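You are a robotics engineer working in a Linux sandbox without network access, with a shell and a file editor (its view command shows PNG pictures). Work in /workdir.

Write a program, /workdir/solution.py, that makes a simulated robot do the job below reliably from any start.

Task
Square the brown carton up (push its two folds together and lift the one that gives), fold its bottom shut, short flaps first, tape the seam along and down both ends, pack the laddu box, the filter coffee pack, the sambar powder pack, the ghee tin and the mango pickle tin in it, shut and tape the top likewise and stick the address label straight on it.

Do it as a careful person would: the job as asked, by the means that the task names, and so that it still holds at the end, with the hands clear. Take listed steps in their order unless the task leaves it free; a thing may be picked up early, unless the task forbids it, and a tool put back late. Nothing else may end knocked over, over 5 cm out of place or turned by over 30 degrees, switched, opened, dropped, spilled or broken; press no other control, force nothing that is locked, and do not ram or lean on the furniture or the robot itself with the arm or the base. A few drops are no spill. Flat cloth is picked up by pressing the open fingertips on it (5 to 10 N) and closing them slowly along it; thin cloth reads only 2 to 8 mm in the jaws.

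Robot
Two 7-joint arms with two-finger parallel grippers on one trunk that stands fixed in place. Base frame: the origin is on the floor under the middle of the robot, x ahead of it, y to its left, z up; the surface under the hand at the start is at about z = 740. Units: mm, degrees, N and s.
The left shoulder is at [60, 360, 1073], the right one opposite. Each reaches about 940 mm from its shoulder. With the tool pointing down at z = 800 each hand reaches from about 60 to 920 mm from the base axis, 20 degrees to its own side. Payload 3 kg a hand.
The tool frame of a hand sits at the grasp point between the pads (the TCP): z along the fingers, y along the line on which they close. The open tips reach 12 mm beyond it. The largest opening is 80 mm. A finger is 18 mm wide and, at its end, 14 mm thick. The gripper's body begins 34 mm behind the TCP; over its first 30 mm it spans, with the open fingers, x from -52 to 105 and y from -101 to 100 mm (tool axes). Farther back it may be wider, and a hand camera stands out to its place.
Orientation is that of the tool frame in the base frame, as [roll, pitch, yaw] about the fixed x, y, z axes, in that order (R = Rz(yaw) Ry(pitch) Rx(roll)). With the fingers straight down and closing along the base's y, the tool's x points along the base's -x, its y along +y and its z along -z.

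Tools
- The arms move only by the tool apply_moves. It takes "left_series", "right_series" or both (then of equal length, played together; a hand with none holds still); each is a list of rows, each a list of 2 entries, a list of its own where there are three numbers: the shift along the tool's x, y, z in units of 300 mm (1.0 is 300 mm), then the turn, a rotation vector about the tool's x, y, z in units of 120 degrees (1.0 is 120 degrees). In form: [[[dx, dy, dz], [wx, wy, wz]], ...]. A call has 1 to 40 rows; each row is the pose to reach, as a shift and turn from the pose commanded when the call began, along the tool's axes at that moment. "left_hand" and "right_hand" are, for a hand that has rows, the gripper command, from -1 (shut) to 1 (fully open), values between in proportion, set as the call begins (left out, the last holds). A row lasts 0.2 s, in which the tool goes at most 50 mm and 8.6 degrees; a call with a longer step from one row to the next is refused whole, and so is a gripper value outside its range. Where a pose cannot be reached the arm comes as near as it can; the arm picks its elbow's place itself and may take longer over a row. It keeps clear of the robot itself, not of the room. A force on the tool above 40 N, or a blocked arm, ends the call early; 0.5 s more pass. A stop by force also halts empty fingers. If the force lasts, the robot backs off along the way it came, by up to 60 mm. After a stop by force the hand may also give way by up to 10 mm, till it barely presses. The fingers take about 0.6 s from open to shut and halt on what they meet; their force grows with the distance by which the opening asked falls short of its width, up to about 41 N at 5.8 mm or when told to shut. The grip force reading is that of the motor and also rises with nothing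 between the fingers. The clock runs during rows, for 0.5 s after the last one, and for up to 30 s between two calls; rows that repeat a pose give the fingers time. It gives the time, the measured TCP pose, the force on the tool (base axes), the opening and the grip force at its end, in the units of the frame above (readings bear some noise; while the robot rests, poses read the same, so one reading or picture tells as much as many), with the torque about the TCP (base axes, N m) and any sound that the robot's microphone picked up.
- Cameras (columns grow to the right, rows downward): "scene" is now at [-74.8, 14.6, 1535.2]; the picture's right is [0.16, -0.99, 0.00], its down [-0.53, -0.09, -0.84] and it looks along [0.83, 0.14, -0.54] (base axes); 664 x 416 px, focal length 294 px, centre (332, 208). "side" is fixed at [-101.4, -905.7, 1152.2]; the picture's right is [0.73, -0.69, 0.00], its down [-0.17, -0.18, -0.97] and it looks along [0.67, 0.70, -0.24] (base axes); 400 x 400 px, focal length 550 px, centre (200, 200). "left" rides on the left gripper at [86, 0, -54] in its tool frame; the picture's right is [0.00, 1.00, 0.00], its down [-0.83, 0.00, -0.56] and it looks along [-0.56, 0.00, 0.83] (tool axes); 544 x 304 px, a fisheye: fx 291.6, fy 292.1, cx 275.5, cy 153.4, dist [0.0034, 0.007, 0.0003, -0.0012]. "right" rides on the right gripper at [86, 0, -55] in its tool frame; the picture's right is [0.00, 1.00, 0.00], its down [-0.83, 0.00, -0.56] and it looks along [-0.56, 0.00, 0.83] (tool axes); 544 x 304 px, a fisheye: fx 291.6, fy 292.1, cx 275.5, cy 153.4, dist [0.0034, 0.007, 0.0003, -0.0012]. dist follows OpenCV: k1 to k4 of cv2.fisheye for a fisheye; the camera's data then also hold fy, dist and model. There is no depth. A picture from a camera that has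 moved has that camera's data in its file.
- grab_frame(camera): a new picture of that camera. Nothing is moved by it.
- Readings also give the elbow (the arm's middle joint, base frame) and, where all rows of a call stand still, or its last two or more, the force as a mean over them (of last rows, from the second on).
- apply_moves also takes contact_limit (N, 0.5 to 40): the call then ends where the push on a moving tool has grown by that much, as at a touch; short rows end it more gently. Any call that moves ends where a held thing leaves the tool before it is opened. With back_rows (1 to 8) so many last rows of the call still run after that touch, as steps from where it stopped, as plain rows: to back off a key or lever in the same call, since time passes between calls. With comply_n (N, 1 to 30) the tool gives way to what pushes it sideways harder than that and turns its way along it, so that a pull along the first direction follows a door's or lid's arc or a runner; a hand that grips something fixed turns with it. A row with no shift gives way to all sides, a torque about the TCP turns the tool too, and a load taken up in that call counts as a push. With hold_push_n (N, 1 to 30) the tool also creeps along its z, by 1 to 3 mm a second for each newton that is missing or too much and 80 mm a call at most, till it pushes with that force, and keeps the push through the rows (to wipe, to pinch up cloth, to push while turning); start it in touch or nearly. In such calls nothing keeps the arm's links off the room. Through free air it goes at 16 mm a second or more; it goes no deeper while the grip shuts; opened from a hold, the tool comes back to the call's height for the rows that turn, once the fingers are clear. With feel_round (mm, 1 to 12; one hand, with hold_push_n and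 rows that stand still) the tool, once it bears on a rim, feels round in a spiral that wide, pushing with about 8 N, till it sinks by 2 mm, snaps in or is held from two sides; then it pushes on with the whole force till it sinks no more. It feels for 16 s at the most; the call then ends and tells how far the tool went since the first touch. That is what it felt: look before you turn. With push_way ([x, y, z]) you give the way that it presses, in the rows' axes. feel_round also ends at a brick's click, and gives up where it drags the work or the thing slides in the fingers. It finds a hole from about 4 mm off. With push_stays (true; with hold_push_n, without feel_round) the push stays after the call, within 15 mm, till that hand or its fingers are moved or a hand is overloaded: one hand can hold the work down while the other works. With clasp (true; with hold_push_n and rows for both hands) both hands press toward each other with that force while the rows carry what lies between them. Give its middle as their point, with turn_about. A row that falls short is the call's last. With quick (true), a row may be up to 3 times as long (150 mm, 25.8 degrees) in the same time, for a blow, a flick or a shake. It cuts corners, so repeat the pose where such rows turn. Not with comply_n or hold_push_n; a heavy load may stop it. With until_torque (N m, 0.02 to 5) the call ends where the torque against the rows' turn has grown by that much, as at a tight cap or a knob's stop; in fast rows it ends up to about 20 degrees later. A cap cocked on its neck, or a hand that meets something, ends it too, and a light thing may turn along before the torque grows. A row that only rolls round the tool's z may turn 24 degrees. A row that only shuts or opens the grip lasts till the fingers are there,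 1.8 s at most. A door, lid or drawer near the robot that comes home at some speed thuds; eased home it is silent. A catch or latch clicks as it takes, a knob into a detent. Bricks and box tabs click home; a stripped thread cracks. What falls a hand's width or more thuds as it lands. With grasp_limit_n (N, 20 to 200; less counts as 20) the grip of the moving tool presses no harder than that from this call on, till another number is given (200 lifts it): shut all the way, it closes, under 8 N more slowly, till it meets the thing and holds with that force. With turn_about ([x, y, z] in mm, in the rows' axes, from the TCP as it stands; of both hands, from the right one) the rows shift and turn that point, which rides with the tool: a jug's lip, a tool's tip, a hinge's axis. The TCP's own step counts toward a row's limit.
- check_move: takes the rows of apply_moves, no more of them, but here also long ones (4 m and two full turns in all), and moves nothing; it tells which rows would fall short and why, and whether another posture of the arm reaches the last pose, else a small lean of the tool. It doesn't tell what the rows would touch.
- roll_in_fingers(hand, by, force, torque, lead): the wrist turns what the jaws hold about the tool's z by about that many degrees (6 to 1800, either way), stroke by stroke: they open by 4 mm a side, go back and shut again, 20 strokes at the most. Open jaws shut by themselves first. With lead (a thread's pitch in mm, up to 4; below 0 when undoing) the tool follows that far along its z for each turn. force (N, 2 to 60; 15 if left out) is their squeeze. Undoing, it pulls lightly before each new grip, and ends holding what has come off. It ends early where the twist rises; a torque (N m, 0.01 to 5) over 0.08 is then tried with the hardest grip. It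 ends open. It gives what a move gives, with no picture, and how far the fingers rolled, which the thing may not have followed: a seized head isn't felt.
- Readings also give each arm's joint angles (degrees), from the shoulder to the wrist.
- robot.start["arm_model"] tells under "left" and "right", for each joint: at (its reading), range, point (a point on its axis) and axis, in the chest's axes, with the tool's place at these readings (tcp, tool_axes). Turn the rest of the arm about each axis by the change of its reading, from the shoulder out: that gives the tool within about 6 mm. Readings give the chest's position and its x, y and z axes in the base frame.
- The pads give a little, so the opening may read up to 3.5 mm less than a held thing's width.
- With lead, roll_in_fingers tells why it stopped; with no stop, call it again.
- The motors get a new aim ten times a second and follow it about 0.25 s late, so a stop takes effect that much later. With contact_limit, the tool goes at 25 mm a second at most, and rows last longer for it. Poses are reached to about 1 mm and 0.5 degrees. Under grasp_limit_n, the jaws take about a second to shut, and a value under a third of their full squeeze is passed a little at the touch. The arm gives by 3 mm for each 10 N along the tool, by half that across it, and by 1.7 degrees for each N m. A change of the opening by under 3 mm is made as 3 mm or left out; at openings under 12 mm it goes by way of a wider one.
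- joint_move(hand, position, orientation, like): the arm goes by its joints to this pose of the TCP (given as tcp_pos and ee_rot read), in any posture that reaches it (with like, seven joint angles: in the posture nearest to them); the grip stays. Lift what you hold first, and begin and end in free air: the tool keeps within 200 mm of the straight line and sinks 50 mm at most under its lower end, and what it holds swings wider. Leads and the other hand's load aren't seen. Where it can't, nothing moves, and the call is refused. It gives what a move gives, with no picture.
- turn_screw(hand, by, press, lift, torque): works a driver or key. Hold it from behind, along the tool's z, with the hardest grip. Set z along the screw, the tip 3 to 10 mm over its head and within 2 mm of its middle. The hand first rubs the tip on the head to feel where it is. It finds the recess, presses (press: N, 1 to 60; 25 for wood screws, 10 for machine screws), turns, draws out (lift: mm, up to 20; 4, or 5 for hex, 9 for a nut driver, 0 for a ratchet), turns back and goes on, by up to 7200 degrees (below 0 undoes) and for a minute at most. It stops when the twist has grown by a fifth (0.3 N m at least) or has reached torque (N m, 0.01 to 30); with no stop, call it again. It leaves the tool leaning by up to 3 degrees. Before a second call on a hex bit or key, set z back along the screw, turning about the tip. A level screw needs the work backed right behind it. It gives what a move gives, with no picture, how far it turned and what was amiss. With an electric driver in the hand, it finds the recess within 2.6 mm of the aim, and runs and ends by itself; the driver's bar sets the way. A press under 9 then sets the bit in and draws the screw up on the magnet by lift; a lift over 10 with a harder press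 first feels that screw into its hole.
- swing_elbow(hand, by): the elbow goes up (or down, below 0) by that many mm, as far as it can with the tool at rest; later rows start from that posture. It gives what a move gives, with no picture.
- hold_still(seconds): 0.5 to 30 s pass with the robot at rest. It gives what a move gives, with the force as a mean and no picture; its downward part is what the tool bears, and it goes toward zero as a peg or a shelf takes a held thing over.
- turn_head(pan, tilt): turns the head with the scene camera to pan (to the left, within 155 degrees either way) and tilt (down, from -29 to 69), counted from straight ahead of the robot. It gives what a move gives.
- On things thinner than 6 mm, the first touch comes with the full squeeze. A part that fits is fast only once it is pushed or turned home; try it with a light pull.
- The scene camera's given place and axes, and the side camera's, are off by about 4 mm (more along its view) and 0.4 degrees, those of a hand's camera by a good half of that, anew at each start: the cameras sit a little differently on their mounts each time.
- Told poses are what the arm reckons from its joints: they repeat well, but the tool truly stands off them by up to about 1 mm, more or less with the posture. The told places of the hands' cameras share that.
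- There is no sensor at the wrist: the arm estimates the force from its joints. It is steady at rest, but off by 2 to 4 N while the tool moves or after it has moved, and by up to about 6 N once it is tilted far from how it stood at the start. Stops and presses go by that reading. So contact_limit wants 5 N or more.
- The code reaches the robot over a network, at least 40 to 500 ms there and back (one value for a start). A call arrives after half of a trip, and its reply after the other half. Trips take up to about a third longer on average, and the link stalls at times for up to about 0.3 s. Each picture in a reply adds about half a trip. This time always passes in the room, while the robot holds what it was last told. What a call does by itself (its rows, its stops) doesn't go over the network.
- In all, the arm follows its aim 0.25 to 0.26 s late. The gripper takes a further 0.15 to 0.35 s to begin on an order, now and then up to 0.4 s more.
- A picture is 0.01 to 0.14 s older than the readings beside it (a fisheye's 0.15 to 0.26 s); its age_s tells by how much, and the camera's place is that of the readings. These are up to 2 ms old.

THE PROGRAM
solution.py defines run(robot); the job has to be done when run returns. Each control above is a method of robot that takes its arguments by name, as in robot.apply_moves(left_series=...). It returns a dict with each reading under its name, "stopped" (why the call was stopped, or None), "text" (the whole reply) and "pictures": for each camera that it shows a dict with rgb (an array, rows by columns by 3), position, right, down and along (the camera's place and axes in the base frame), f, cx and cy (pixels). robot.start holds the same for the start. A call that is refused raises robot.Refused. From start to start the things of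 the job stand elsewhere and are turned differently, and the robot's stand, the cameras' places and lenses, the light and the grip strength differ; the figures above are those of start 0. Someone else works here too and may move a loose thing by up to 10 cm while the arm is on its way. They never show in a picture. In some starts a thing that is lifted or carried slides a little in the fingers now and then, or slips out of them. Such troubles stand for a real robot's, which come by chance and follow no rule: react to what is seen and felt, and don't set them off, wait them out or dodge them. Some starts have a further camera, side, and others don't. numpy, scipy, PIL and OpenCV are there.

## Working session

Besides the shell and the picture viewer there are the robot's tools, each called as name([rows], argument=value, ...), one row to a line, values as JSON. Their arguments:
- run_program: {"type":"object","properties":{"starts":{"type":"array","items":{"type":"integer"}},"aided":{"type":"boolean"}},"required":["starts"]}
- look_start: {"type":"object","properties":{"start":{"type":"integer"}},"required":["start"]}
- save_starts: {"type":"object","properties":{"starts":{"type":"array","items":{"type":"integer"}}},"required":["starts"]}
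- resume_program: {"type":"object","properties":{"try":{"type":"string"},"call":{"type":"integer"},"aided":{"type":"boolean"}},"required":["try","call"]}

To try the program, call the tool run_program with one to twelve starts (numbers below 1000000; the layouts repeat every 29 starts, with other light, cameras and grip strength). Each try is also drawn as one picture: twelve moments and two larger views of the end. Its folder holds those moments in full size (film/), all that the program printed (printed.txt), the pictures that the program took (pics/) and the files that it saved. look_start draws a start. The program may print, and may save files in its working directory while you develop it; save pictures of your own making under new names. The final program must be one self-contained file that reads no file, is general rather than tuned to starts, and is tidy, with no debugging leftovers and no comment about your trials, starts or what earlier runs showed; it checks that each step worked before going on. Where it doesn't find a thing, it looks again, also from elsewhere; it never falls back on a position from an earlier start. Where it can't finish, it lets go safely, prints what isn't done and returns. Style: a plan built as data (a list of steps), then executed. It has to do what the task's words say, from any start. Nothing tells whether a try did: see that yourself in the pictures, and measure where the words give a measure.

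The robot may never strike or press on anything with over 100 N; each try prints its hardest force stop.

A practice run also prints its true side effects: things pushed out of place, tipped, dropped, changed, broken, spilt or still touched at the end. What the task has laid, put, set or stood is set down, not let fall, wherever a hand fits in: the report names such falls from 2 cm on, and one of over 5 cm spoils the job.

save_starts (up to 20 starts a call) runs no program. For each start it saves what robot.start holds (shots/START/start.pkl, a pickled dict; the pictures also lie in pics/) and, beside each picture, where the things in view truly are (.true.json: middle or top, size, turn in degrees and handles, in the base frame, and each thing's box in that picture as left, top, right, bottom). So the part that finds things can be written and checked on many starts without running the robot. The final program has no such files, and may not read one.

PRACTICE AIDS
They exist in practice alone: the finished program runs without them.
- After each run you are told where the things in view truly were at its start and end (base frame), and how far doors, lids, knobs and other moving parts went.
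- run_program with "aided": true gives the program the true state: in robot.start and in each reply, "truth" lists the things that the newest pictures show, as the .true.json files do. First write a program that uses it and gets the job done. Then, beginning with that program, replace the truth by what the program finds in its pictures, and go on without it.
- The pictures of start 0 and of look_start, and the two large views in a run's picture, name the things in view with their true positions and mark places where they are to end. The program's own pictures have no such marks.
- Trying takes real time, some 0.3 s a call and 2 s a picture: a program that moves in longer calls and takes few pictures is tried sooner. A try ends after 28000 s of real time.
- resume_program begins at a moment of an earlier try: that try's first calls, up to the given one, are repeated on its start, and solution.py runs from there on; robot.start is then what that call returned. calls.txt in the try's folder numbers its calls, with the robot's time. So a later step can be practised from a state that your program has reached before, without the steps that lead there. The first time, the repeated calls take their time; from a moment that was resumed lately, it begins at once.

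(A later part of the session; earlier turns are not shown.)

```bash
cd /workdir && cat src/e_looking.py src/f_carton.py src/j_label.py src/z_plan.py | grep -vE "^\s*note\(" | head -c 29800
```

```text
# ------------------------------------------------------------------- looking

FLAT_SPOT = spot(672, -160, -10)
BOTTOM_SPOT = spot(658, -182, -4)
WORK_SPOT = spot(660, -190, -14)
TOP_SPOT = spot(668, -135, -2)
LOOKOUTS = [{hand: pose.moved(*shift) for hand, pose in HOME.items()}
            for shift in ((0, 0, 0), (-70, -130, 30), (-60, -260, 0), (70, 110, 0))]
LOOKOUTS.append({"left": HOME["left"], "right": drawn_in("right", viewing(vec(810, -500, TABLE), 420, -90))})


class Held(NamedTuple):
    """A thing in a hand, its width in the jaws, and the hand's pose that puts it back."""
    name: str
    width: float
    origin: Pose


class Job:
    """The robot and what is known of the work."""

    def __init__(self, robot):
        self.body = Body(robot)
        self.places = {}  # where each thing was last seen
        self.shapes = {}  # and how it looked
        self.holding = {}  # what each hand holds
        self.dropped = {}  # what has slipped out, and where it had been taken from
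        self.missed = set()  # the things that the jaws did not get round
        self.taped = set()  # the heights of the taped seams

    def pictures(self, cameras, sought):
        """New pictures in which to look for things. The gun's hub looks like a tin, so it is masked out."""
        gun = self.places.get("tape gun")
        hidden = [] if gun is None or "tape gun" in sought else [gun.at(solid) for _, solid in gun_parts()]
        return [self.body.picture(camera, hidden) for camera in cameras]

    def make_out(self, name, shapes, groups, guess=None):
        """The best sighting of a thing, in any of its shapes and any of these groups of pictures, if there is one."""
        sightings = [(found, shape) for pictures in groups for shape in shapes
                     if (found := recognise(pictures, shape, guess))]
        if not sightings:
            return None
        found, shape = max(sightings, key=lambda pair: pair[0].match * pair[0].seen)
        self.places[name], self.shapes[name] = found.frame, shape
        return found


def search_table(job, sought):
    """Find things from above, going on to further lookouts; sought lists by name the shapes that each may show."""
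    body, missing = job.body, sorted(sought)
    body.go_home()
    for index, lookout in enumerate(LOOKOUTS):
        body.move(**lookout, jaws=80)
        singly = [[picture] for picture in job.pictures(HANDS + ("scene",) * (index > 2), sought)]
        missing = [name for name in missing if not job.make_out(name, sought[name], singly)]
        if not missing:
            return
    raise Trouble("cannot find the " + " or the ".join(missing))


def sight(job, name, shapes, views):
    """Look at a thing from views(its frame), a pose for each hand by name, following it if it has moved."""
    body = job.body
    for _ in range(4):
        expected = job.places[name]
        poses = {hand: drawn_in(hand, pose) for hand, pose in views(expected).items()}
        body.move(**poses)
        for hand in poses:
            body.take_stock(hand)
        found = job.make_out(name, shapes, [job.pictures(poses, [name])], expected)
        if found is None:
            break
        if np.linalg.norm(found.frame.p - expected.p) < 30:
            return found
    raise Lost(name, shapes)


def sight_carton(job, shape, hands=HANDS, other_shapes=()):
    def views(frame):
        top = frame.at(vec(0, 0, shape.height))
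        distance = {FLAT: 380, TUBE: 330}.get(shape, 290)
        bank = 20 * (len(hands) - 1)
        return {hand: viewing(top + 60 * side * Y, distance, 0, 24, -bank * side)
                for hand, side in zip(HANDS, (1, -1)) if hand in hands}

    return sight(job, "carton", [shape, *other_shapes], views)


def survey(job):
    search_table(job, {"tape gun": [TAPE_GUN]})
    search_table(job, {"carton": [FLAT], "address label": [LABEL], **{good.name: [good.shape] for good in GOODS}})

# ------------------------------------------------ squaring and turning over


def slide_flat_carton(job):
    """Press on the flat carton and slide it to where both hands reach its folds well."""
    body = job.body

    def press(frame, *heights, **options):
        body.move(**{hand: [frame @ pose.moved(z=z) for z in heights] for hand, pose in pressing.items()}, **options)

    for _ in range(4):
        frame = sight_carton(job, FLAT).frame
        distance, angle = frame.gap(FLAT_SPOT)
        if distance < 10 and angle < 3:
            return
        pressing = {"left": Pose(vec(-35, 155, 19), axes(-Z, Y)), "right": Pose(vec(-35, -120, 19), axes(-Z, -Y))}
        if reach_of("left", frame @ pressing["left"])[0] > 785:
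            pressing = {"right": pressing["right"].moved(y=120)}
            body.move(left=ASIDE)
        press(frame, 130, 14, jaws=50)
        press(frame, 0, mm=2.5)
        press(FLAT_SPOT, 0, mm=8, deg=2)
        press(FLAT_SPOT, 150)
        job.places["carton"] = FLAT_SPOT
    raise Trouble("the flat carton does not slide into place")


def at_folds(opening, squeeze, swing=None):
    """Fingertips at the flat carton's two folds as its lower crease opens and its long wall swings up."""
    diagonal = np.hypot(220 + 150 * cos(opening), 150 * sin(opening))
    if swing is None:
        level = np.degrees(np.arcsin(150 * sin(opening) / diagonal))
        swing = level + (opening - level) * max(0, 1 - opening / 40)
    other = opening - swing
    drift = np.clip((opening - 20) / 70, 0, 1)
    crease = vec(-21 * drift, -35 - 110 * drift, 14)
    tips = (crease + vec(0, 220 * cos(swing) - squeeze, 220 * sin(swing)),
            crease + vec(0, squeeze - 150 * cos(other), 150 * sin(other)))
    tilts = np.clip(other - 36, 0, 50), np.clip(swing - 30, 0, 50) * (opening > 50)
    turns = [rot(X, -side * tilt) @ axes(-Z, side * Y) for side, tilt in zip((1, -1), tilts)]
    return [Pose(tip + 9 * turn[:, 0], turn) for tip, turn in zip(tips, turns)]


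def raised(pair, height):
    return [pose.moved(z=height) for pose in pair]


def open_out(job):
    """Push the folds together, lift the left one, and bend the creases past square so that they stay."""
    body, frame = job.body, job.places["carton"]
    apart = at_folds(0, -12)
    body.move_both(frame, [raised(apart, 130), raised(apart, 25)], jaws=50)
    body.move_both(frame, [apart, at_folds(0, 14)], mm=5)
    body.move_both(frame, [at_folds(*step) for step in ((4, 14), (8, 12), (12, 9), (16, 6), (22, 3))], mm=4)
    body.move_both(frame, [at_folds(opening, -1) for opening in range(30, 91, 10)], mm=10)

    def bend(*steps, **options):
        body.move_both(frame, [at_folds(opening, -2, swing) for opening, swing in steps], deg=4, **options)

    bend((100, 39), (110, 43), (120, 45), mm=8)
    bend((128, 46), (136, 47), (136, 46), mm=2, contact_limit=15)
    bend((133, 40), (127, 30), (118, 22), (112, 17), mm=8)
    left, right = at_folds(112, -2, 17)
    body.move(left=frame @ left.moved(y=30), mm=3)
    body.move_both(frame, [(left.moved(0, 60, 30), right.moved(0, -40, 20))], mm=10)
    body.move_both(frame, [(left.moved(0, 60, 130), right.moved(0, -40, 160))])
    job.places["carton"] = frame @ spot(-21, -35, 0, 0)


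def square_up(job):
    """After a mishap the carton may lie flat or stand square already, so both are looked for."""
    try:
        if job.shapes["carton"] is FLAT:
            slide_flat_carton(job)
            open_out(job)
        skew, = sight_carton(job, TUBE).joints
    except Trouble as trouble:
        trouble.sought = {"carton": [FLAT, TUBE]}
        raise
    if abs(skew) > 65:
        raise Trouble("the carton has not stayed square")


def at_end_wall(side, tilt, roll, squeeze):
    """Fingertips at an end wall, the hand tilt degrees below level and rolled about its own axis."""
    reach = HALF_LENGTH + 2 + 12 * cos(tilt) + 9 * sin(tilt) - squeeze
    return Pose(side * reach * Y, rot(X, side * tilt) @ rot(Y, roll) @ axes(-side * Y, -Z))


def shove(job, distance, height=65):
    """Push the carton along its seam, to the left or, below 0, to the right."""
    body, frame, side = job.body, job.places["carton"], -1 if distance > 0 else 1
    pushing = at_end_wall(side, 45, 0, 0).moved(z=height)
    hand, other = HANDS[::side]
    body.move(**{hand: [frame @ pushing.moved(0, 45 * side, 150), frame @ pushing.moved(y=25 * side)],
                 other: HOME[other].moved(y=-120 * side)}, jaws=60)
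    body.move(**{hand: frame @ pushing.moved(y=distance)}, mm=8)
    body.move(**{hand: [frame @ pushing.moved(y=distance + 25 * side),
                        frame @ pushing.moved(0, distance + 45 * side, 200)]})
    job.places["carton"] = frame @ spot(0, distance, 0, 0)


def straighten(job, place, height):
    """Clasp the carton at its end walls, as level as the hands' cameras allow, and bring it to a place."""
    body, frame = job.body, job.places["carton"]

    def clasping(squeeze, lift=0, tilt=np.interp(height, (65, 105), (45, 7))):
        return [at_end_wall(side, tilt, 0, squeeze).moved(z=height + lift) for side in (1, -1)]

    body.move_both(frame, [clasping(-50, 190, 50), clasping(-25, 70), clasping(-14)], jaws=40, mm=25)
    body.move_both(frame, [clasping(10)], mm=4)
    body.move_both(frame, [clasping(10, 12)], mm=4)
    body.move_both(place, [clasping(10, 12)], mm=8, deg=2)
    body.move_both(place, [clasping(10), clasping(-15)], mm=3)
    body.move_both(place, [clasping(-25, 70), clasping(-50, 220, 50)])
    job.places["carton"] = place
    body.go_home()


def turn_over(job, hold, landing, angle, tilt, opening, left_ahead=0):
    """Clasp the carton at the frame hold, roll it by the angle, and set it down with that frame at landing.

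    It rolls over the work spot, where its flaps swing clear of the label's feeder.
    With the left hand rolled 90 degrees ahead, its fingers lie one above the other and keep a tube square.
    """
    body, squeeze = job.body, 10

    def carry(*steps, **options):
        body.move(*[[frame @ at_end_wall(side, slope, roll + left_ahead * (side > 0), push)
                     for frame, slope, roll, push in steps] for side in (1, -1)], **options)

    carry((hold.moved(z=190), 50, 0, -50), (hold.moved(z=70), tilt, 0, -25), (hold, tilt, 0, -14), jaws=opening, mm=25)
    carry((hold, tilt, 0, squeeze), mm=4)
    pivot = Pose(WORK_SPOT.p, landing.R).level(TABLE + 208)
    carry((hold.moved(z=25), tilt, 0, squeeze), (pivot, tilt, 0, squeeze), mm=10, deg=3)
    carry(*[(pivot, tilt, roll, squeeze) for roll in range(45, angle + 1, 45)], mm=15)
    carry((landing.moved(z=10), tilt, angle, squeeze), mm=12)
    carry((landing.moved(z=-1), tilt, angle, squeeze), mm=2)
    carry((landing, tilt, angle, -15), mm=5)
    carry((landing.moved(z=50), 15, angle, -45), (landing.level(1100), 50, angle - 90, -90))
    body.go_home()


def roll_tube(job):
    """Roll the squared carton from its side onto its top flaps."""
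    found = sight_carton(job, TUBE)
    aside = WORK_SPOT.p[1] - 22 - found.frame.p[1] - found.joints[0] / 2
    if abs(aside) > 22:
        shove(job, aside)
        found = sight_carton(job, TUBE)
    skew, = found.joints
    height = np.sqrt(150 ** 2 - skew ** 2) - 23
    hold = found.frame @ spot(-21, 0.8 * skew, 0, height)
    landing = BOTTOM_SPOT @ spot(height - 79, 0, 0, 125.5 + 21)
    turn_over(job, hold, landing, 90, 2, {"left": 26, "right": 42}, left_ahead=90)
    job.places["carton"] = BOTTOM_SPOT


def stand_bottom_up(job):
    """After a mishap the carton may stand already."""
    sight_carton(job, UPTURNED_OPEN, other_shapes=[TUBE])
    if job.shapes["carton"] is TUBE:
        roll_tube(job)
        sight_carton(job, UPTURNED_OPEN)


def is_bottom_up(job):
    """The outline is the same both ways up, but the dark of the open top makes for a poorer match."""
    return sight_carton(job, UPTURNED_SHUT).match > 0.84


def turn_upright(job):
    if is_bottom_up(job):
        hold = job.places["carton"] @ spot(0, 0, 0, UPTURNED_RIM + 2 - 75)
        turn_over(job, hold, WORK_SPOT @ spot(0, 0, 0, 75), 180, 7, 40)
        job.places["carton"] = WORK_SPOT
        if is_bottom_up(job):
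            raise Trouble("the carton has not turned over")

# --------------------------------------------------------------------- label

LABEL_HAND = axes(rot(Y, 55) @ X, Y)
LABEL_ASIDE = -32


def under_label(along, height, opening):
    """In the label's frame: the lower fingertip along mm past its near edge and height above it."""
    tip = vec(along - 57, 0, FEEDER_HEIGHT + height)
    return Pose(tip - LABEL_HAND @ vec(0, -opening / 2, 12), LABEL_HAND)


def clear_lane(job):
    """Push the carton to the left until the hand has room behind the label."""
    frame = sight_carton(job, UPRIGHT_SHUT).frame
    label = job.places["address label"]
    corners = label.local(frame.at(block((-79, 79), (-114,), (0,))))
    distance = (75 - corners[:, 1].min()) / cos(frame.yaw - label.yaw)
    if distance > 0:
        shove(job, distance)


def peel_label(job):
    """Slip a finger under the label's free end, pinch it and lift the label off its feeder."""
    body = job.body
    body.move(left=ASIDE)
    label = sight(job, "address label", [LABEL],
                  lambda frame: {"right": viewing(frame.at(vec(0, 0, FEEDER_HEIGHT)), 230, 0, 42)}).frame
    body.move(right=label @ under_label(-15, 110, 40), jaws=40)
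    body.move(right=label @ under_label(-15, -20, 40), mm=15)
    body.move(right=[label @ under_label(12, -20, 40), label @ under_label(14, 2, 40)], mm=4)
    body.move(right=label @ under_label(19, 11, 16), jaws=16, mm=3)
    held = under_label(25, 16, 0)
    body.move(right=label @ held, jaws=0, mm=2, hold=3)
    body.move(right=[label @ held.moved(*shift) for shift in ((0, 0, 25), (-20, 0, 60), (-40, 0, 120))], mm=5)
    body.move(right=label @ held.moved(-40, 0, 200), mm=20)
    if fit([body.picture("right")], LABEL, label).match > LABEL.least_match:
        raise Trouble("the label has stayed on its feeder")


def sight_stuck_label(job):
    """The frames of the carton and of the label on its top."""
    found = sight_carton(job, UPRIGHT_SHUT)
    label = fit(found.pictures, STUCK_LABEL, found.frame @ spot(LABEL_ASIDE, 0, 90, 0))
    if label.match < STUCK_LABEL.least_match:
        raise Trouble("the label is not on the carton")
    return found.frame, label.frame


def stick_label(job):
    """Lay the label lengthwise on the near half of the top; the left hand pins it while the right one lets go."""
    body = job.body
    clear_lane(job)
    top = sight_carton(job, UPRIGHT_SHUT).frame.moved(z=STUCK_LABEL.height)
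    peel_label(job)

    def laying(y, height):
        return top @ Pose(vec(LABEL_ASIDE, y, height), rot(Z, 90) @ LABEL_HAND)

    def pinning(y, height):
        return top @ holding_down(LABEL_ASIDE, y, height, 55)

    body.move(right=laying(11, 140), mm=20)
    body.move(right=[laying(*step) for step in ((11, 94), (-2, 83), (-17, 70), (-33, 48), (-41, 32))], mm=4)
    body.move(left=[pinning(150, 150), pinning(54, 35)], jaws=30)
    body.move(left=[pinning(42, 8), pinning(42, -9)], mm=4)
    body.grip("right", 10)
    body.move(right=laying(-70, 30), mm=3)
    body.move(right=[laying(-130, 70), laying(-130, 150)], mm=15)
    body.move(left=[pinning(42, 30), pinning(100, 170)], mm=20)
    body.go_home()
    sight_stuck_label(job)


def press_label(job):
    """Dab the label down all over, and see that it lies straight."""
    body = job.body
    _, label = sight_stuck_label(job)
    turn = rot(Z, wrap(label.yaw - 90, 180) + 90) @ DOWN
    dabs = [Pose(label.at(vec(x, 0, STUCK_LABEL.height + 12)), turn) for x in (0, 24, 46, -24, -46)]
    body.move(left=ASIDE, right=dabs[0].moved(z=60), jaws={"right": 34})
    body.move(right=[dab.moved(z=z) for dab in dabs for z in (12, 2, -4, -4, 12)], mm=5)
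    body.move(right=dabs[-1].moved(z=200))
    body.go_home()
    carton, label = sight_stuck_label(job)
    body.move(**HOME, jaws=80)
    if abs(wrap(label.yaw - carton.yaw, 90)) > 6:
        raise Trouble("the label is not straight")

# ---------------------------------------------------------------------- plan


class Step(NamedTuple):
    name: str
    action: object
    arguments: tuple = ()
    tries: int = 2


PLAN = [
    Step("find the things", survey),
    Step("clear the work area", clear_work_area, tries=6),
    Step("square the carton up", square_up, tries=3),
    Step("stand the carton bottom up", stand_bottom_up, tries=4),
    Step("fold the bottom shut", fold_shut, (UPTURNED_OPEN, UPTURNED_SHUT, fold_upright_short_flaps)),
    Step("tape the bottom", tape_seam, (UPTURNED_SHUT, UPTURNED_RIM, BOTTOM_SPOT), 6),
    Step("turn the carton upright", turn_upright, tries=3),
    Step("spread the top flaps", spread_flaps),
    *[Step(f"pack the {good.name}", pack, (good,), 6) for good in GOODS],
    Step("draw the carton to the left", ready_top),
    Step("fold the top shut", fold_shut, (UPRIGHT_SPREAD, UPRIGHT_SHUT, fold_spread_short_flaps)),
    Step("tape the top", tape_seam, (UPRIGHT_SHUT, UPRIGHT_RIM, TOP_SPOT), 6),
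    Step("stick the label on", stick_label, tries=3),
    Step("press the label down", press_label),
]


def let_go(job):
    """Back both hands out, put back what they still hold, and bring them to rest."""
    body = job.body
    for hand, held in list(job.holding.items()):
        body.grip(hand, 0, hold=5)
        if abs(body.width(hand) - held.width) > 6:
            job.dropped[held.name] = job.holding.pop(hand).origin
    for hand in HANDS:
        pose = body.pose(hand)
        with suppress(Trouble):
            if hand not in job.holding:
                body.grip(hand, min(80, body.width(hand) + 14))
                if pose.R[2, 2] > -0.7 and pose.p[2] < 1050:
                    body.move(**{hand: pose.moved(*-40 * pose.R[:, 2])}, mm=15)
        with suppress(Trouble):
            rise = 90 if hand in job.holding else max(0, 1050 - body.aim[hand].p[2])
            body.move(**{hand: drawn_in(hand, body.aim[hand].moved(z=rise))}, mm=15)
    if job.holding and "left" not in job.holding:
        body.move(left=Pose(ASIDE.p, body.aim["left"].R))
    for hand, held in list(job.holding.items()):
        if held.name == "tape gun":
            return_gun(job)
        else:
            set_down(job, hand, held.origin)
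    if body.aim["left"].gap(body.aim["right"])[0] < 250:
        with suppress(Trouble):
            body.move(left=body.aim["left"].moved(y=80), right=body.aim["right"].moved(y=-80))
    body.go_home()


def carry_out(job, step):
    """Try a step until it works, letting go after each failure and searching for what is lost."""
    troubles = Trouble, job.body.robot.Refused
    sought = {}
    for _ in range(step.tries):
        try:
            if sought:
                search_table(job, sought)
            step.action(job, *step.arguments)
            return True
        except troubles as trouble:
            print(f"Trouble in '{step.name}': {trouble}")
            sought = getattr(trouble, "sought", {})
        for _ in range(3):
            try:
                let_go(job)
                break
            except troubles as trouble:
                print(f"Trouble in letting go: {trouble}")
        else:
            break
    return False


def run(robot):
    job = Job(robot)
    for index, step in enumerate(PLAN):
        if not carry_out(job, step):
            print("Not done: " + "; ".join(left.name for left in PLAN[index:]))
            return
    print("The carton is packed, taped and labelled.")
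```

run_program(starts=[2128,2130,2131,2132,2141,2145,2149,2150,2153,2155,2158,2159])

```text
start 2128: the program ran to its end; ended at 986 s after 404 calls; force stops 1, the hardest at 40 N; side effects: none; picture: runs/175_start2128/film.png
truly, at the start (base frame, mm): brown carton middle [711.0, -82.0, 742.0], turned -100.0 degrees; laddu box middle [632.0, 244.0, 757.0], turned -22.0 degrees; brown carton inside top [667.0, -75.0, 818.0], turned -100.0 degrees; filter coffee pack middle [650.0, 126.0, 758.0], turned 24.0 degrees; sambar powder pack middle [850.0, 185.0, 755.0], turned -13.0 degrees; ghee tin middle [764.0, 86.0, 760.0], turned -91.0 degrees; mango pickle tin middle [842.0, 85.0, 760.0], turned -111.0 degrees; address label middle [929.0, -324.0, 815.0], turned -76.0 degrees; brown carton back bottom flap middle [598.0, -215.0, 751.0], turned to 0.0 degrees (shut 90.0, open 0.0); brown carton right bottom flap middle [596.0, -250.0, 744.0], turned to -0.0 degrees (shut 90.0, open 0.0); brown carton back wall middle [686.0, -230.0, 751.0], turned to 178.0 degrees (shut 90.0, open 0.0); brown carton back top flap middle [773.0, -245.0, 751.0], turned to 0.0 degrees (shut 90.0, open 0.0); brown carton front bottom flap middle [624.0, -67.0, 742.0], turned to 0.0 degrees (shut 90.0, open 0.0); brown carton left bottom flap middle [634.0, -33.0, 748.0], turned to 0.0 degrees (shut 90.0, open 0.0); brown carton left wall middle [717.0, -48.0, 748.0], turned to 2.0 degrees (shut 90.0, open 0.0); brown carton front top flap middle [799.0, -97.0, 742.0], turned to 0.0 degrees (shut 90.0, open 0.0)
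truly, at the end (base frame, mm): brown carton middle [751.0, -144.0, 792.0], turned -92.0 degrees; laddu box middle [674.0, -185.0, 765.0], turned -2.0 degrees; brown carton inside top [674.0, -142.0, 748.0], turned -92.0 degrees; filter coffee pack middle [677.0, -101.0, 765.0], turned -1.0 degrees; sambar powder pack middle [677.0, -101.0, 798.0], turned -1.0 degrees; ghee tin middle [641.0, -181.0, 802.0], turned -77.0 degrees; mango pickle tin middle [699.0, -183.0, 802.0], turned -100.0 degrees; address label middle [640.0, -142.0, 845.0], turned -2.0 degrees; brown carton right top flap middle [672.0, -215.0, 839.0], turned to 89.7 degrees (shut 90.0, open 0.0); brown carton back top flap middle [635.0, -141.0, 843.0], turned to 90.0 degrees (shut 90.0, open 0.0); brown carton right wall middle [671.0, -254.0, 792.0], turned to 90.0 degrees (shut 90.0, open 0.0); brown carton left top flap middle [676.0, -68.0, 839.0], turned to 89.7 degrees (shut 90.0, open 0.0); brown carton front top flap middle [713.0, -143.0, 843.0], turned to 90.0 degrees (shut 90.0, open 0.0); brown carton left wall middle [677.0, -30.0, 792.0], turned to 89.9 degrees (shut 90.0, open 0.0); brown carton back wall middle [597.0, -140.0, 792.0], turned to 90.1 degrees (shut 90.0, open 0.0); brown carton right bottom flap middle [672.0, -215.0, 745.0], turned to 89.7 degrees (shut 90.0, open 0.0)
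truly, parts that move: brown carton back bottom flap turns from 90 (shut) to 0 (open) degrees: 0 at the start, 0 to 90.3 on the way, 90 at the end; brown carton right bottom flap turns from 90 (shut) to 0 (open) degrees: -0 at the start, -0.1 to 138.5 on the way, 89.7 at the end; brown carton back wall turns from 90 (shut) to 0 (open) degrees: 178 at the start, 45 to 178 on the way, 90.1 at the end; brown carton back top flap turns from 90 (shut) to 0 (open) degrees: 0 at the start, -100.7 to 90 on the way, 90 at the end; brown carton front bottom flap turns from 90 (shut) to 0 (open) degrees: 0 at the start, 0 to 90.3 on the way, 90 at the end; brown carton left bottom flap turns from 90 (shut) to 0 (open) degrees: 0 at the start, 0 to 136.3 on the way, 89.7 at the end; brown carton left wall turns from 90 (shut) to 0 (open) degrees: 2 at the start, 2 to 135 on the way, 89.9 at the end; brown carton front top flap turns from 90 (shut) to 0 (open) degrees: 0 at the start, -101.1 to 90 on the way, 90 at the end
Trouble in 'pack the sambar powder pack': the sambar powder pack is not square in the jaws
The carton is packed, taped and labelled.

start 2130: the program ran to its end; ended at 1143 s after 550 calls; force stops 0; side effects: none; picture: runs/175_start2130/film.png
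truly, at the start (base frame, mm): brown carton middle [650.0, -264.0, 742.0], turned -65.0 degrees; laddu box middle [649.0, 27.0, 757.0], turned 18.0 degrees; brown carton inside top [610.0, -283.0, 818.0], turned -65.0 degrees; filter coffee pack middle [606.0, -88.0, 758.0], turned -13.0 degrees; sambar powder pack middle [790.0, 79.0, 755.0], turned -3.0 degrees; ghee tin middle [768.0, -72.0, 760.0], turned -116.0 degrees; mango pickle tin middle [887.0, -29.0, 760.0], turned -111.0 degrees; address label middle [914.0, -450.0, 815.0], turned -103.0 degrees; brown carton left bottom flap middle [558.0, -269.0, 748.0], turned to 0.0 degrees (shut 90.0, open 0.0); brown carton front bottom flap middle [570.0, -302.0, 742.0], turned to 0.0 degrees (shut 90.0, open 0.0); brown carton back bottom flap middle [634.0, -438.0, 751.0], turned to 0.0 degrees (shut 90.0, open 0.0); brown carton left wall middle [635.0, -232.0, 748.0], turned to 2.0 degrees (shut 90.0, open 0.0); brown carton back wall middle [714.0, -399.0, 751.0], turned to 178.0 degrees (shut 90.0, open 0.0); brown carton right bottom flap middle [653.0, -468.0, 744.0], turned to -0.0 degrees (shut 90.0, open 0.0); brown carton right wall middle [730.0, -431.0, 744.0], turned to 2.0 degrees (shut 90.0, open 0.0); brown carton left top flap middle [712.0, -196.0, 748.0], turned to 0.0 degrees (shut 90.0, open 0.0)
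truly, at the end (base frame, mm): brown carton middle [754.0, -139.0, 792.0], turned -93.0 degrees; laddu box middle [678.0, -176.0, 764.0], turned -3.0 degrees; brown carton inside top [677.0, -135.0, 748.0], turned -93.0 degrees; filter coffee pack middle [684.0, -94.0, 765.0], turned -2.0 degrees; sambar powder pack middle [683.0, -96.0, 798.0], turned -2.0 degrees; ghee tin middle [648.0, -173.0, 802.0], turned -94.0 degrees; mango pickle tin middle [704.0, -178.0, 802.0], turned -88.0 degrees; address label middle [647.0, -136.0, 845.0], turned -4.0 degrees; brown carton right top flap middle [673.0, -209.0, 839.0], turned to 89.7 degrees (shut 90.0, open 0.0); brown carton back top flap middle [639.0, -134.0, 843.0], turned to 90.0 degrees (shut 90.0, open 0.0); brown carton left top flap middle [682.0, -62.0, 839.0], turned to 89.7 degrees (shut 90.0, open 0.0); brown carton right wall middle [671.0, -247.0, 792.0], turned to 89.3 degrees (shut 90.0, open 0.0); brown carton front top flap middle [716.0, -137.0, 843.0], turned to 90.0 degrees (shut 90.0, open 0.0); brown carton left wall middle [684.0, -24.0, 792.0], turned to 89.3 degrees (shut 90.0, open 0.0); brown carton back wall middle [601.0, -132.0, 792.0], turned to 90.7 degrees (shut 90.0, open 0.0); brown carton right bottom flap middle [673.0, -209.0, 745.0], turned to 89.7 degrees (shut 90.0, open 0.0)
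truly, parts that move: brown carton left bottom flap turns from 90 (shut) to 0 (open) degrees: 0 at the start, 0 to 140.6 on the way, 89.7 at the end; brown carton front bottom flap turns from 90 (shut) to 0 (open) degrees: 0 at the start, 0 to 90.3 on the way, 90 at the end; brown carton back bottom flap turns from 90 (shut) to 0 (open) degrees: 0 at the start, 0 to 90.3 on the way, 90 at the end; brown carton left wall turns from 90 (shut) to 0 (open) degrees: 2 at the start, 2 to 135 on the way, 89.3 at the end; brown carton back wall turns from 90 (shut) to 0 (open) degrees: 178 at the start, 45 to 178 on the way, 90.7 at the end; brown carton right bottom flap turns from 90 (shut) to 0 (open) degrees: -0 at the start, -0.1 to 134.8 on the way, 89.7 at the end; brown carton right wall turns from 90 (shut) to 0 (open) degrees: 2 at the start, 2 to 135 on the way, 89.3 at the end; brown carton left top flap turns from 90 (shut) to 0 (open) degrees: 0 at the start, -103.4 to 101.8 on the way, 89.7 at the end
Trouble in 'clear the work area': the arm stopped: stopped in row 5 (left hand): the held thing left the tool; the commanded pose is now the measured one
Trouble in 'clear the work area': the arm stopped: stopped in row 7 (left hand): the held thing left the tool; the commanded pose is now the measured one
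Trouble in 'clear the work area': the arm stopped: stopped in row 4 (left hand): the held thing left the tool; the commanded pose is now the measured one
Trouble in 'pack the laddu box': the arm stopped: stopped in row 8 (left hand): the held thing left the tool; the commanded pose is now the measured one
Trouble in 'pack the sambar powder pack': the left hand fell short of its pose
The carton is packed, taped and labelled.

start 2131: the program ran to its end; ended at 907 s after 385 calls; force stops 0; side effects: none; picture: runs/175_start2131/film.png
truly, at the start (base frame, mm): brown carton middle [656.0, -82.0, 742.0], turned -74.0 degrees; laddu box middle [638.0, 293.0, 757.0], turned 16.0 degrees; brown carton inside top [614.0, -94.0, 818.0], turned -74.0 degrees; filter coffee pack middle [636.0, 132.0, 758.0], turned -25.0 degrees; sambar powder pack middle [809.0, 205.0, 755.0], turned -29.0 degrees; ghee tin middle [756.0, 110.0, 760.0], turned -92.0 degrees; mango pickle tin middle [831.0, 88.0, 760.0], turned -93.0 degrees; address label middle [946.0, -286.0, 815.0], turned -92.0 degrees; brown carton front bottom flap middle [571.0, -106.0, 742.0], turned to 0.0 degrees (shut 90.0, open 0.0); brown carton back bottom flap middle [612.0, -250.0, 751.0], turned to 0.0 degrees (shut 90.0, open 0.0); brown carton left bottom flap middle [565.0, -71.0, 748.0], turned to 0.0 degrees (shut 90.0, open 0.0); brown carton right bottom flap middle [625.0, -283.0, 744.0], turned to -0.0 degrees (shut 90.0, open 0.0); brown carton left wall middle [647.0, -48.0, 748.0], turned to 2.0 degrees (shut 90.0, open 0.0); brown carton back wall middle [697.0, -226.0, 751.0], turned to 178.0 degrees (shut 90.0, open 0.0); brown carton right wall middle [707.0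, -260.0, 744.0], turned to 2.0 degrees (shut 90.0, open 0.0); brown carton left top flap middle [729.0, -25.0, 748.0], turned to 0.0 degrees (shut 90.0, open 0.0)
truly, at the end (base frame, mm): brown carton middle [754.0, -98.0, 792.0], turned -94.0 degrees; laddu box middle [680.0, -142.0, 765.0], turned -4.0 degrees; brown carton inside top [677.0, -93.0, 748.0], turned -94.0 degrees; filter coffee pack middle [685.0, -59.0, 765.0], turned -3.0 degrees; sambar powder pack middle [682.0, -69.0, 797.0], turned -3.0 degrees; ghee tin middle [649.0, -135.0, 802.0], turned -81.0 degrees; mango pickle tin middle [707.0, -139.0, 802.0], turned -82.0 degrees; address label middle [644.0, -87.0, 845.0], turned -4.0 degrees; brown carton left top flap middle [683.0, -21.0, 839.0], turned to 89.8 degrees (shut 90.0, open 0.0); brown carton right top flap middle [671.0, -168.0, 839.0], turned to 89.8 degrees (shut 90.0, open 0.0); brown carton back top flap middle [638.0, -93.0, 843.0], turned to 90.1 degrees (shut 90.0, open 0.0); brown carton left wall middle [684.0, 17.0, 792.0], turned to 88.7 degrees (shut 90.0, open 0.0); brown carton right wall middle [670.0, -206.0, 792.0], turned to 88.7 degrees (shut 90.0, open 0.0); brown carton front top flap middle [716.0, -95.0, 843.0], turned to 90.1 degrees (shut 90.0, open 0.0); brown carton back wall middle [600.0, -91.0, 792.0], turned to 91.3 degrees (shut 90.0, open 0.0); brown carton left bottom flap middle [683.0, -21.0, 745.0], turned to 89.7 degrees (shut 90.0, open 0.0)
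truly, parts that move: brown carton front bottom flap turns from 90 (shut) to 0 (open) degrees: 0 at the start, 0 to 90.3 on the way, 90 at the end; brown carton back bottom flap turns from 90 (shut) to 0 (open) degrees: 0 at the start, 0 to 90.3 on the way, 90 at the end; brown carton left bottom flap turns from 90 (shut) to 0 (open) degrees: 0 at the start, 0 to 131.6 on the way, 89.7 at the end; brown carton right bottom flap turns from 90 (shut) to 0 (open) degrees: -0 at the start, -0.1 to 141.4 on the way, 89.7 at the end; brown carton left wall turns from 90 (shut) to 0 (open) degrees: 2 at the start, 2 to 135 on the way, 88.7 at the end; brown carton back wall turns from 90 (shut) to 0 (open) degrees: 178 at the start, 45 to 178 on the way, 91.3 at the end; brown carton right wall turns from 90 (shut) to 0 (open) degrees: 2 at the start, 2 to 135 on the way, 88.7 at the end; brown carton left top flap turns from 90 (shut) to 0 (open) degrees: 0 at the start, -103.1 to 101.3 on the way, 89.8 at the end
The carton is packed, taped and labelled.

start 2132: the program ran to its end; ended at 918 s after 391 calls; force stops 0; side effects: none; picture: runs/175_start2132/film.png
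truly, at the start (base frame, mm): brown carton middle [715.0, -65.0, 742.0], turned -90.0 degrees; laddu box middle [630.0, 240.0, 757.0], turned 2.0 degrees; brown carton inside top [670.0, -65.0, 818.0], turned -90.0 degrees; filter coffee pack middle [630.0, 130.0, 758.0], turned 2.0 degrees; sambar powder pack middle [775.0, 240.0, 755.0], turned 2.0 degrees; ghee tin middle [755.0, 135.0, 760.0], turned -90.0 degrees; mango pickle tin middle [850.0, 135.0, 760.0], turned -90.0 degrees; address label middle [920.0, -310.0, 815.0], turned -90.0 degrees; brown carton back bottom flap middle [626.0, -215.0, 751.0], turned to 0.0 degrees (shut 90.0, open 0.0); brown carton back wall middle [715.0, -215.0, 751.0], turned to 178.0 degrees (shut 90.0, open 0.0); brown carton front bottom flap middle [626.0, -65.0, 742.0], turned to 0.0 degrees (shut 90.0, open 0.0); brown carton left bottom flap middle [630.0, -30.0, 748.0], turned to 0.0 degrees (shut 90.0, open 0.0); brown carton left wall middle [715.0, -30.0, 748.0], turned to 2.0 degrees (shut 90.0, open 0.0); brown carton back top flap middle [804.0, -215.0, 751.0], turned to 0.0 degrees (shut 90.0, open 0.0); brown carton front top flap middle [804.0, -65.0, 742.0], turned to 0.0 degrees (shut 90.0, open 0.0); brown carton left top flap middle [800.0, -30.0, 748.0], turned to 0.0 degrees (shut 90.0, open 0.0)
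truly, at the end (base frame, mm): brown carton middle [757.0, -123.0, 792.0], turned -96.0 degrees; laddu box middle [686.0, -161.0, 765.0], turned -4.0 degrees; brown carton inside top [680.0, -116.0, 748.0], turned -96.0 degrees; filter coffee pack middle [693.0, -76.0, 765.0], turned -5.0 degrees; sambar powder pack middle [693.0, -77.0, 798.0], turned -5.0 degrees; ghee tin middle [656.0, -155.0, 802.0], turned -82.0 degrees; mango pickle tin middle [713.0, -160.0, 802.0], turned -84.0 degrees; address label middle [649.0, -117.0, 845.0], turned -6.0 degrees; brown carton right top flap middle [672.0, -191.0, 839.0], turned to 89.9 degrees (shut 90.0, open 0.0); brown carton left top flap middle [688.0, -45.0, 839.0], turned to 89.9 degrees (shut 90.0, open 0.0); brown carton right wall middle [669.0, -229.0, 792.0], turned to 88.3 degrees (shut 90.0, open 0.0); brown carton back top flap middle [641.0, -116.0, 843.0], turned to 90.2 degrees (shut 90.0, open 0.0); brown carton left wall middle [691.0, -7.0, 792.0], turned to 88.3 degrees (shut 90.0, open 0.0); brown carton front top flap middle [719.0, -120.0, 843.0], turned to 90.2 degrees (shut 90.0, open 0.0); brown carton back wall middle [603.0, -112.0, 792.0], turned to 91.7 degrees (shut 90.0, open 0.0); red tape gun middle [742.0, -495.0, 769.0], turned 10.0 degrees
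truly, parts that move: brown carton back bottom flap turns from 90 (shut) to 0 (open) degrees: 0 at the start, 0 to 90.3 on the way, 90 at the end; brown carton back wall turns from 90 (shut) to 0 (open) degrees: 178 at the start, 45 to 178 on the way, 91.7 at the end; brown carton front bottom flap turns from 90 (shut) to 0 (open) degrees: 0 at the start, 0 to 90.3 on the way, 90 at the end; brown carton left bottom flap turns from 90 (shut) to 0 (open) degrees: 0 at the start, 0 to 139.4 on the way, 89.7 at the end; brown carton left wall turns from 90 (shut) to 0 (open) degrees: 2 at the start, 2 to 135 on the way, 88.3 at the end; brown carton back top flap turns from 90 (shut) to 0 (open) degrees: 0 at the start, -100.8 to 90.3 on the way, 90.2 at the end; brown carton front top flap turns from 90 (shut) to 0 (open) degrees: 0 at the start, -101.2 to 90.3 on the way, 90.2 at the end; brown carton left top flap turns from 90 (shut) to 0 (open) degrees: 0 at the start, -104 to 101.8 on the way, 89.9 at the end
The carton is packed, taped and labelled.

start 2141: the program ran to its end; ended at 1004 s after 407 calls; force stops 0; side effects: none; picture: runs/175_start2141/film.png
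truly, at the start (base frame, mm): brown carton middle [715.0, -65.0, 742.0], turned -90.0 degrees; laddu box middle [630.0, 240.0, 757.0], turned 2.0 degrees; brown carton inside top [670.0, -65.0, 818.0], turned -90.0 degrees; filter coffee pack middle [630.0, 130.0, 758.0], turned 2.0 degrees; sambar powder pack middle [775.0, 240.0, 755.0], turned 2.0 degrees; ghee tin middle [755.0, 135.0, 760.0], turned -90.0 degrees; mango pickle tin middle [850.0, 135.0, 760.0], turned -90.0 degrees; address label middle [920.0, -310.0, 815.0], turned -90.0 degrees; brown carton back bottom flap middle [626.0, -215.0, 751.0], turned to 0.0 degrees (shut 90.0, open 0.0); brown carton right bottom flap middle [630.0, -250.0, 744.0], turned to -0.0 degrees (shut 90.0, open 0.0); brown carton back wall middle [715.0, -215.0, 751.0], turned to 178.0 degrees (shut 90.0, open 0.0); brown carton right wall middle [715.0, -251.0, 744.0], turned to 2.0 degrees (shut 90.0, open 0.0); brown carton back top flap middle [804.0, -215.0, 751.0], turned to 0.0 degrees (shut 90.0, open 0.0); brown carton front bottom flap middle [626.0, -65.0, 742.0], turned to 0.0 degrees (shut 90.0, open 0.0); brown carton left bottom flap middle [630.0, -30.0, 748.0], turned to 0.0 degrees (shut 90.0, open 0.0); brown carton left wall middle [715.0, -30.0, 748.0], turned to 2.0 degrees (shut 90.0, open 0.0)
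truly, at the end (base frame, mm): brown carton middle [743.0, -124.0, 792.0], turned -90.0 degrees; laddu box middle [668.0, -172.0, 765.0], turned 1.0 degrees; brown carton inside top [666.0, -125.0, 748.0], turned -90.0 degrees; filter coffee pack middle [667.0, -89.0, 765.0], turned 0.0 degrees; sambar powder pack middle [664.0, -99.0, 797.0], turned 2.0 degrees; ghee tin middle [636.0, -166.0, 802.0], turned -77.0 degrees; mango pickle tin middle [693.0, -166.0, 802.0], turned -79.0 degrees; address label middle [630.0, -122.0, 845.0], turned 0.0 degrees; brown carton right top flap middle [667.0, -198.0, 839.0], turned to 89.9 degrees (shut 90.0, open 0.0); brown carton left top flap middle [665.0, -51.0, 839.0], turned to 89.9 degrees (shut 90.0, open 0.0); brown carton back top flap middle [628.0, -124.0, 843.0], turned to 90.2 degrees (shut 90.0, open 0.0); brown carton right wall middle [667.0, -236.0, 792.0], turned to 90.3 degrees (shut 90.0, open 0.0); brown carton front top flap middle [705.0, -125.0, 843.0], turned to 90.2 degrees (shut 90.0, open 0.0); brown carton left wall middle [665.0, -13.0, 792.0], turned to 90.3 degrees (shut 90.0, open 0.0); brown carton back wall middle [589.0, -125.0, 792.0], turned to 89.7 degrees (shut 90.0, open 0.0); brown carton right bottom flap middle [667.0, -198.0, 745.0], turned to 89.7 degrees (shut 90.0, open 0.0)
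truly, parts that move: brown carton back bottom flap turns from 90 (shut) to 0 (open) degrees: 0 at the start, 0 to 90.3 on the way, 90 at the end; brown carton right bottom flap turns from 90 (shut) to 0 (open) degrees: -0 at the start, -0.1 to 141.3 on the way, 89.7 at the end; brown carton back wall turns from 90 (shut) to 0 (open) degrees: 178 at the start, 45 to 178 on the way, 89.7 at the end; brown carton right wall turns from 90 (shut) to 0 (open) degrees: 2 at the start, 2 to 135 on the way, 90.3 at the end; brown carton back top flap turns from 90 (shut) to 0 (open) degrees: 0 at the start, -100.8 to 90.3 on the way, 90.2 at the end; brown carton front bottom flap turns from 90 (shut) to 0 (open) degrees: 0 at the start, 0 to 90.3 on the way, 90 at the end; brown carton left bottom flap turns from 90 (shut) to 0 (open) degrees: 0 at the start, 0 to 133.2 on the way, 89.7 at the end; brown carton left wall turns from 90 (shut) to 0 (open) degrees: 2 at the start, 2 to 135 on the way, 90.3 at the end
Trouble in 'pack the laddu box': the laddu box is not square in the jaws
The carton is packed, taped and labelled.

start 2145: the program ran to its end; ended at 988 s after 438 calls; force stops 0; side effects: none; picture: runs/175_start2145/film.png
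truly, at the start (base frame, mm): brown carton middle [715.0, -65.0, 742.0], turned -90.0 degrees; laddu box middle [630.0, 240.0, 757.0], turned 2.0 degrees; brown carton inside top [670.0, -65.0, 818.0], turned -90.0 degrees; filter coffee pack middle [630.0, 130.0, 758.0], turned 2.0 degrees; sambar powder pack middle [775.0, 240.0, 755.0], turned 2.0 degrees; ghee tin middle [755.0, 135.0, 760.0], turned -90.0 degrees; mango pickle tin middle [850.0, 135.0, 760.0], turned -90.0 degrees; address label middle [920.0, -310.0, 815.0], turned -90.0 degrees; brown carton back bottom flap middle [626.0, -215.0, 751.0], turned to 0.0 degrees (shut 90.0, open 0.0); brown carton back wall middle [715.0, -215.0, 751.0], turned to 178.0 degrees (shut 90.0, open 0.0); brown carton back top flap middle [804.0, -215.0, 751.0], turned to 0.0 degrees (shut 90.0, open 0.0); brown carton front bottom flap middle [626.0, -65.0, 742.0], turned to 0.0 degrees (shut 90.0, open 0.0); brown carton left bottom flap middle [630.0, -30.0, 748.0], turned to 0.0 degrees (shut 90.0, open 0.0); brown carton left wall middle [715.0, -30.0, 748.0], turned to 2.0 degrees (shut 90.0, open 0.0); red tape gun middle [744.0, -496.0, 769.0], turned 10.0 degrees; brown carton front top flap middle [804.0, -65.0, 742.0], turned to 0.0 degrees (shut 90.0, open 0.0)
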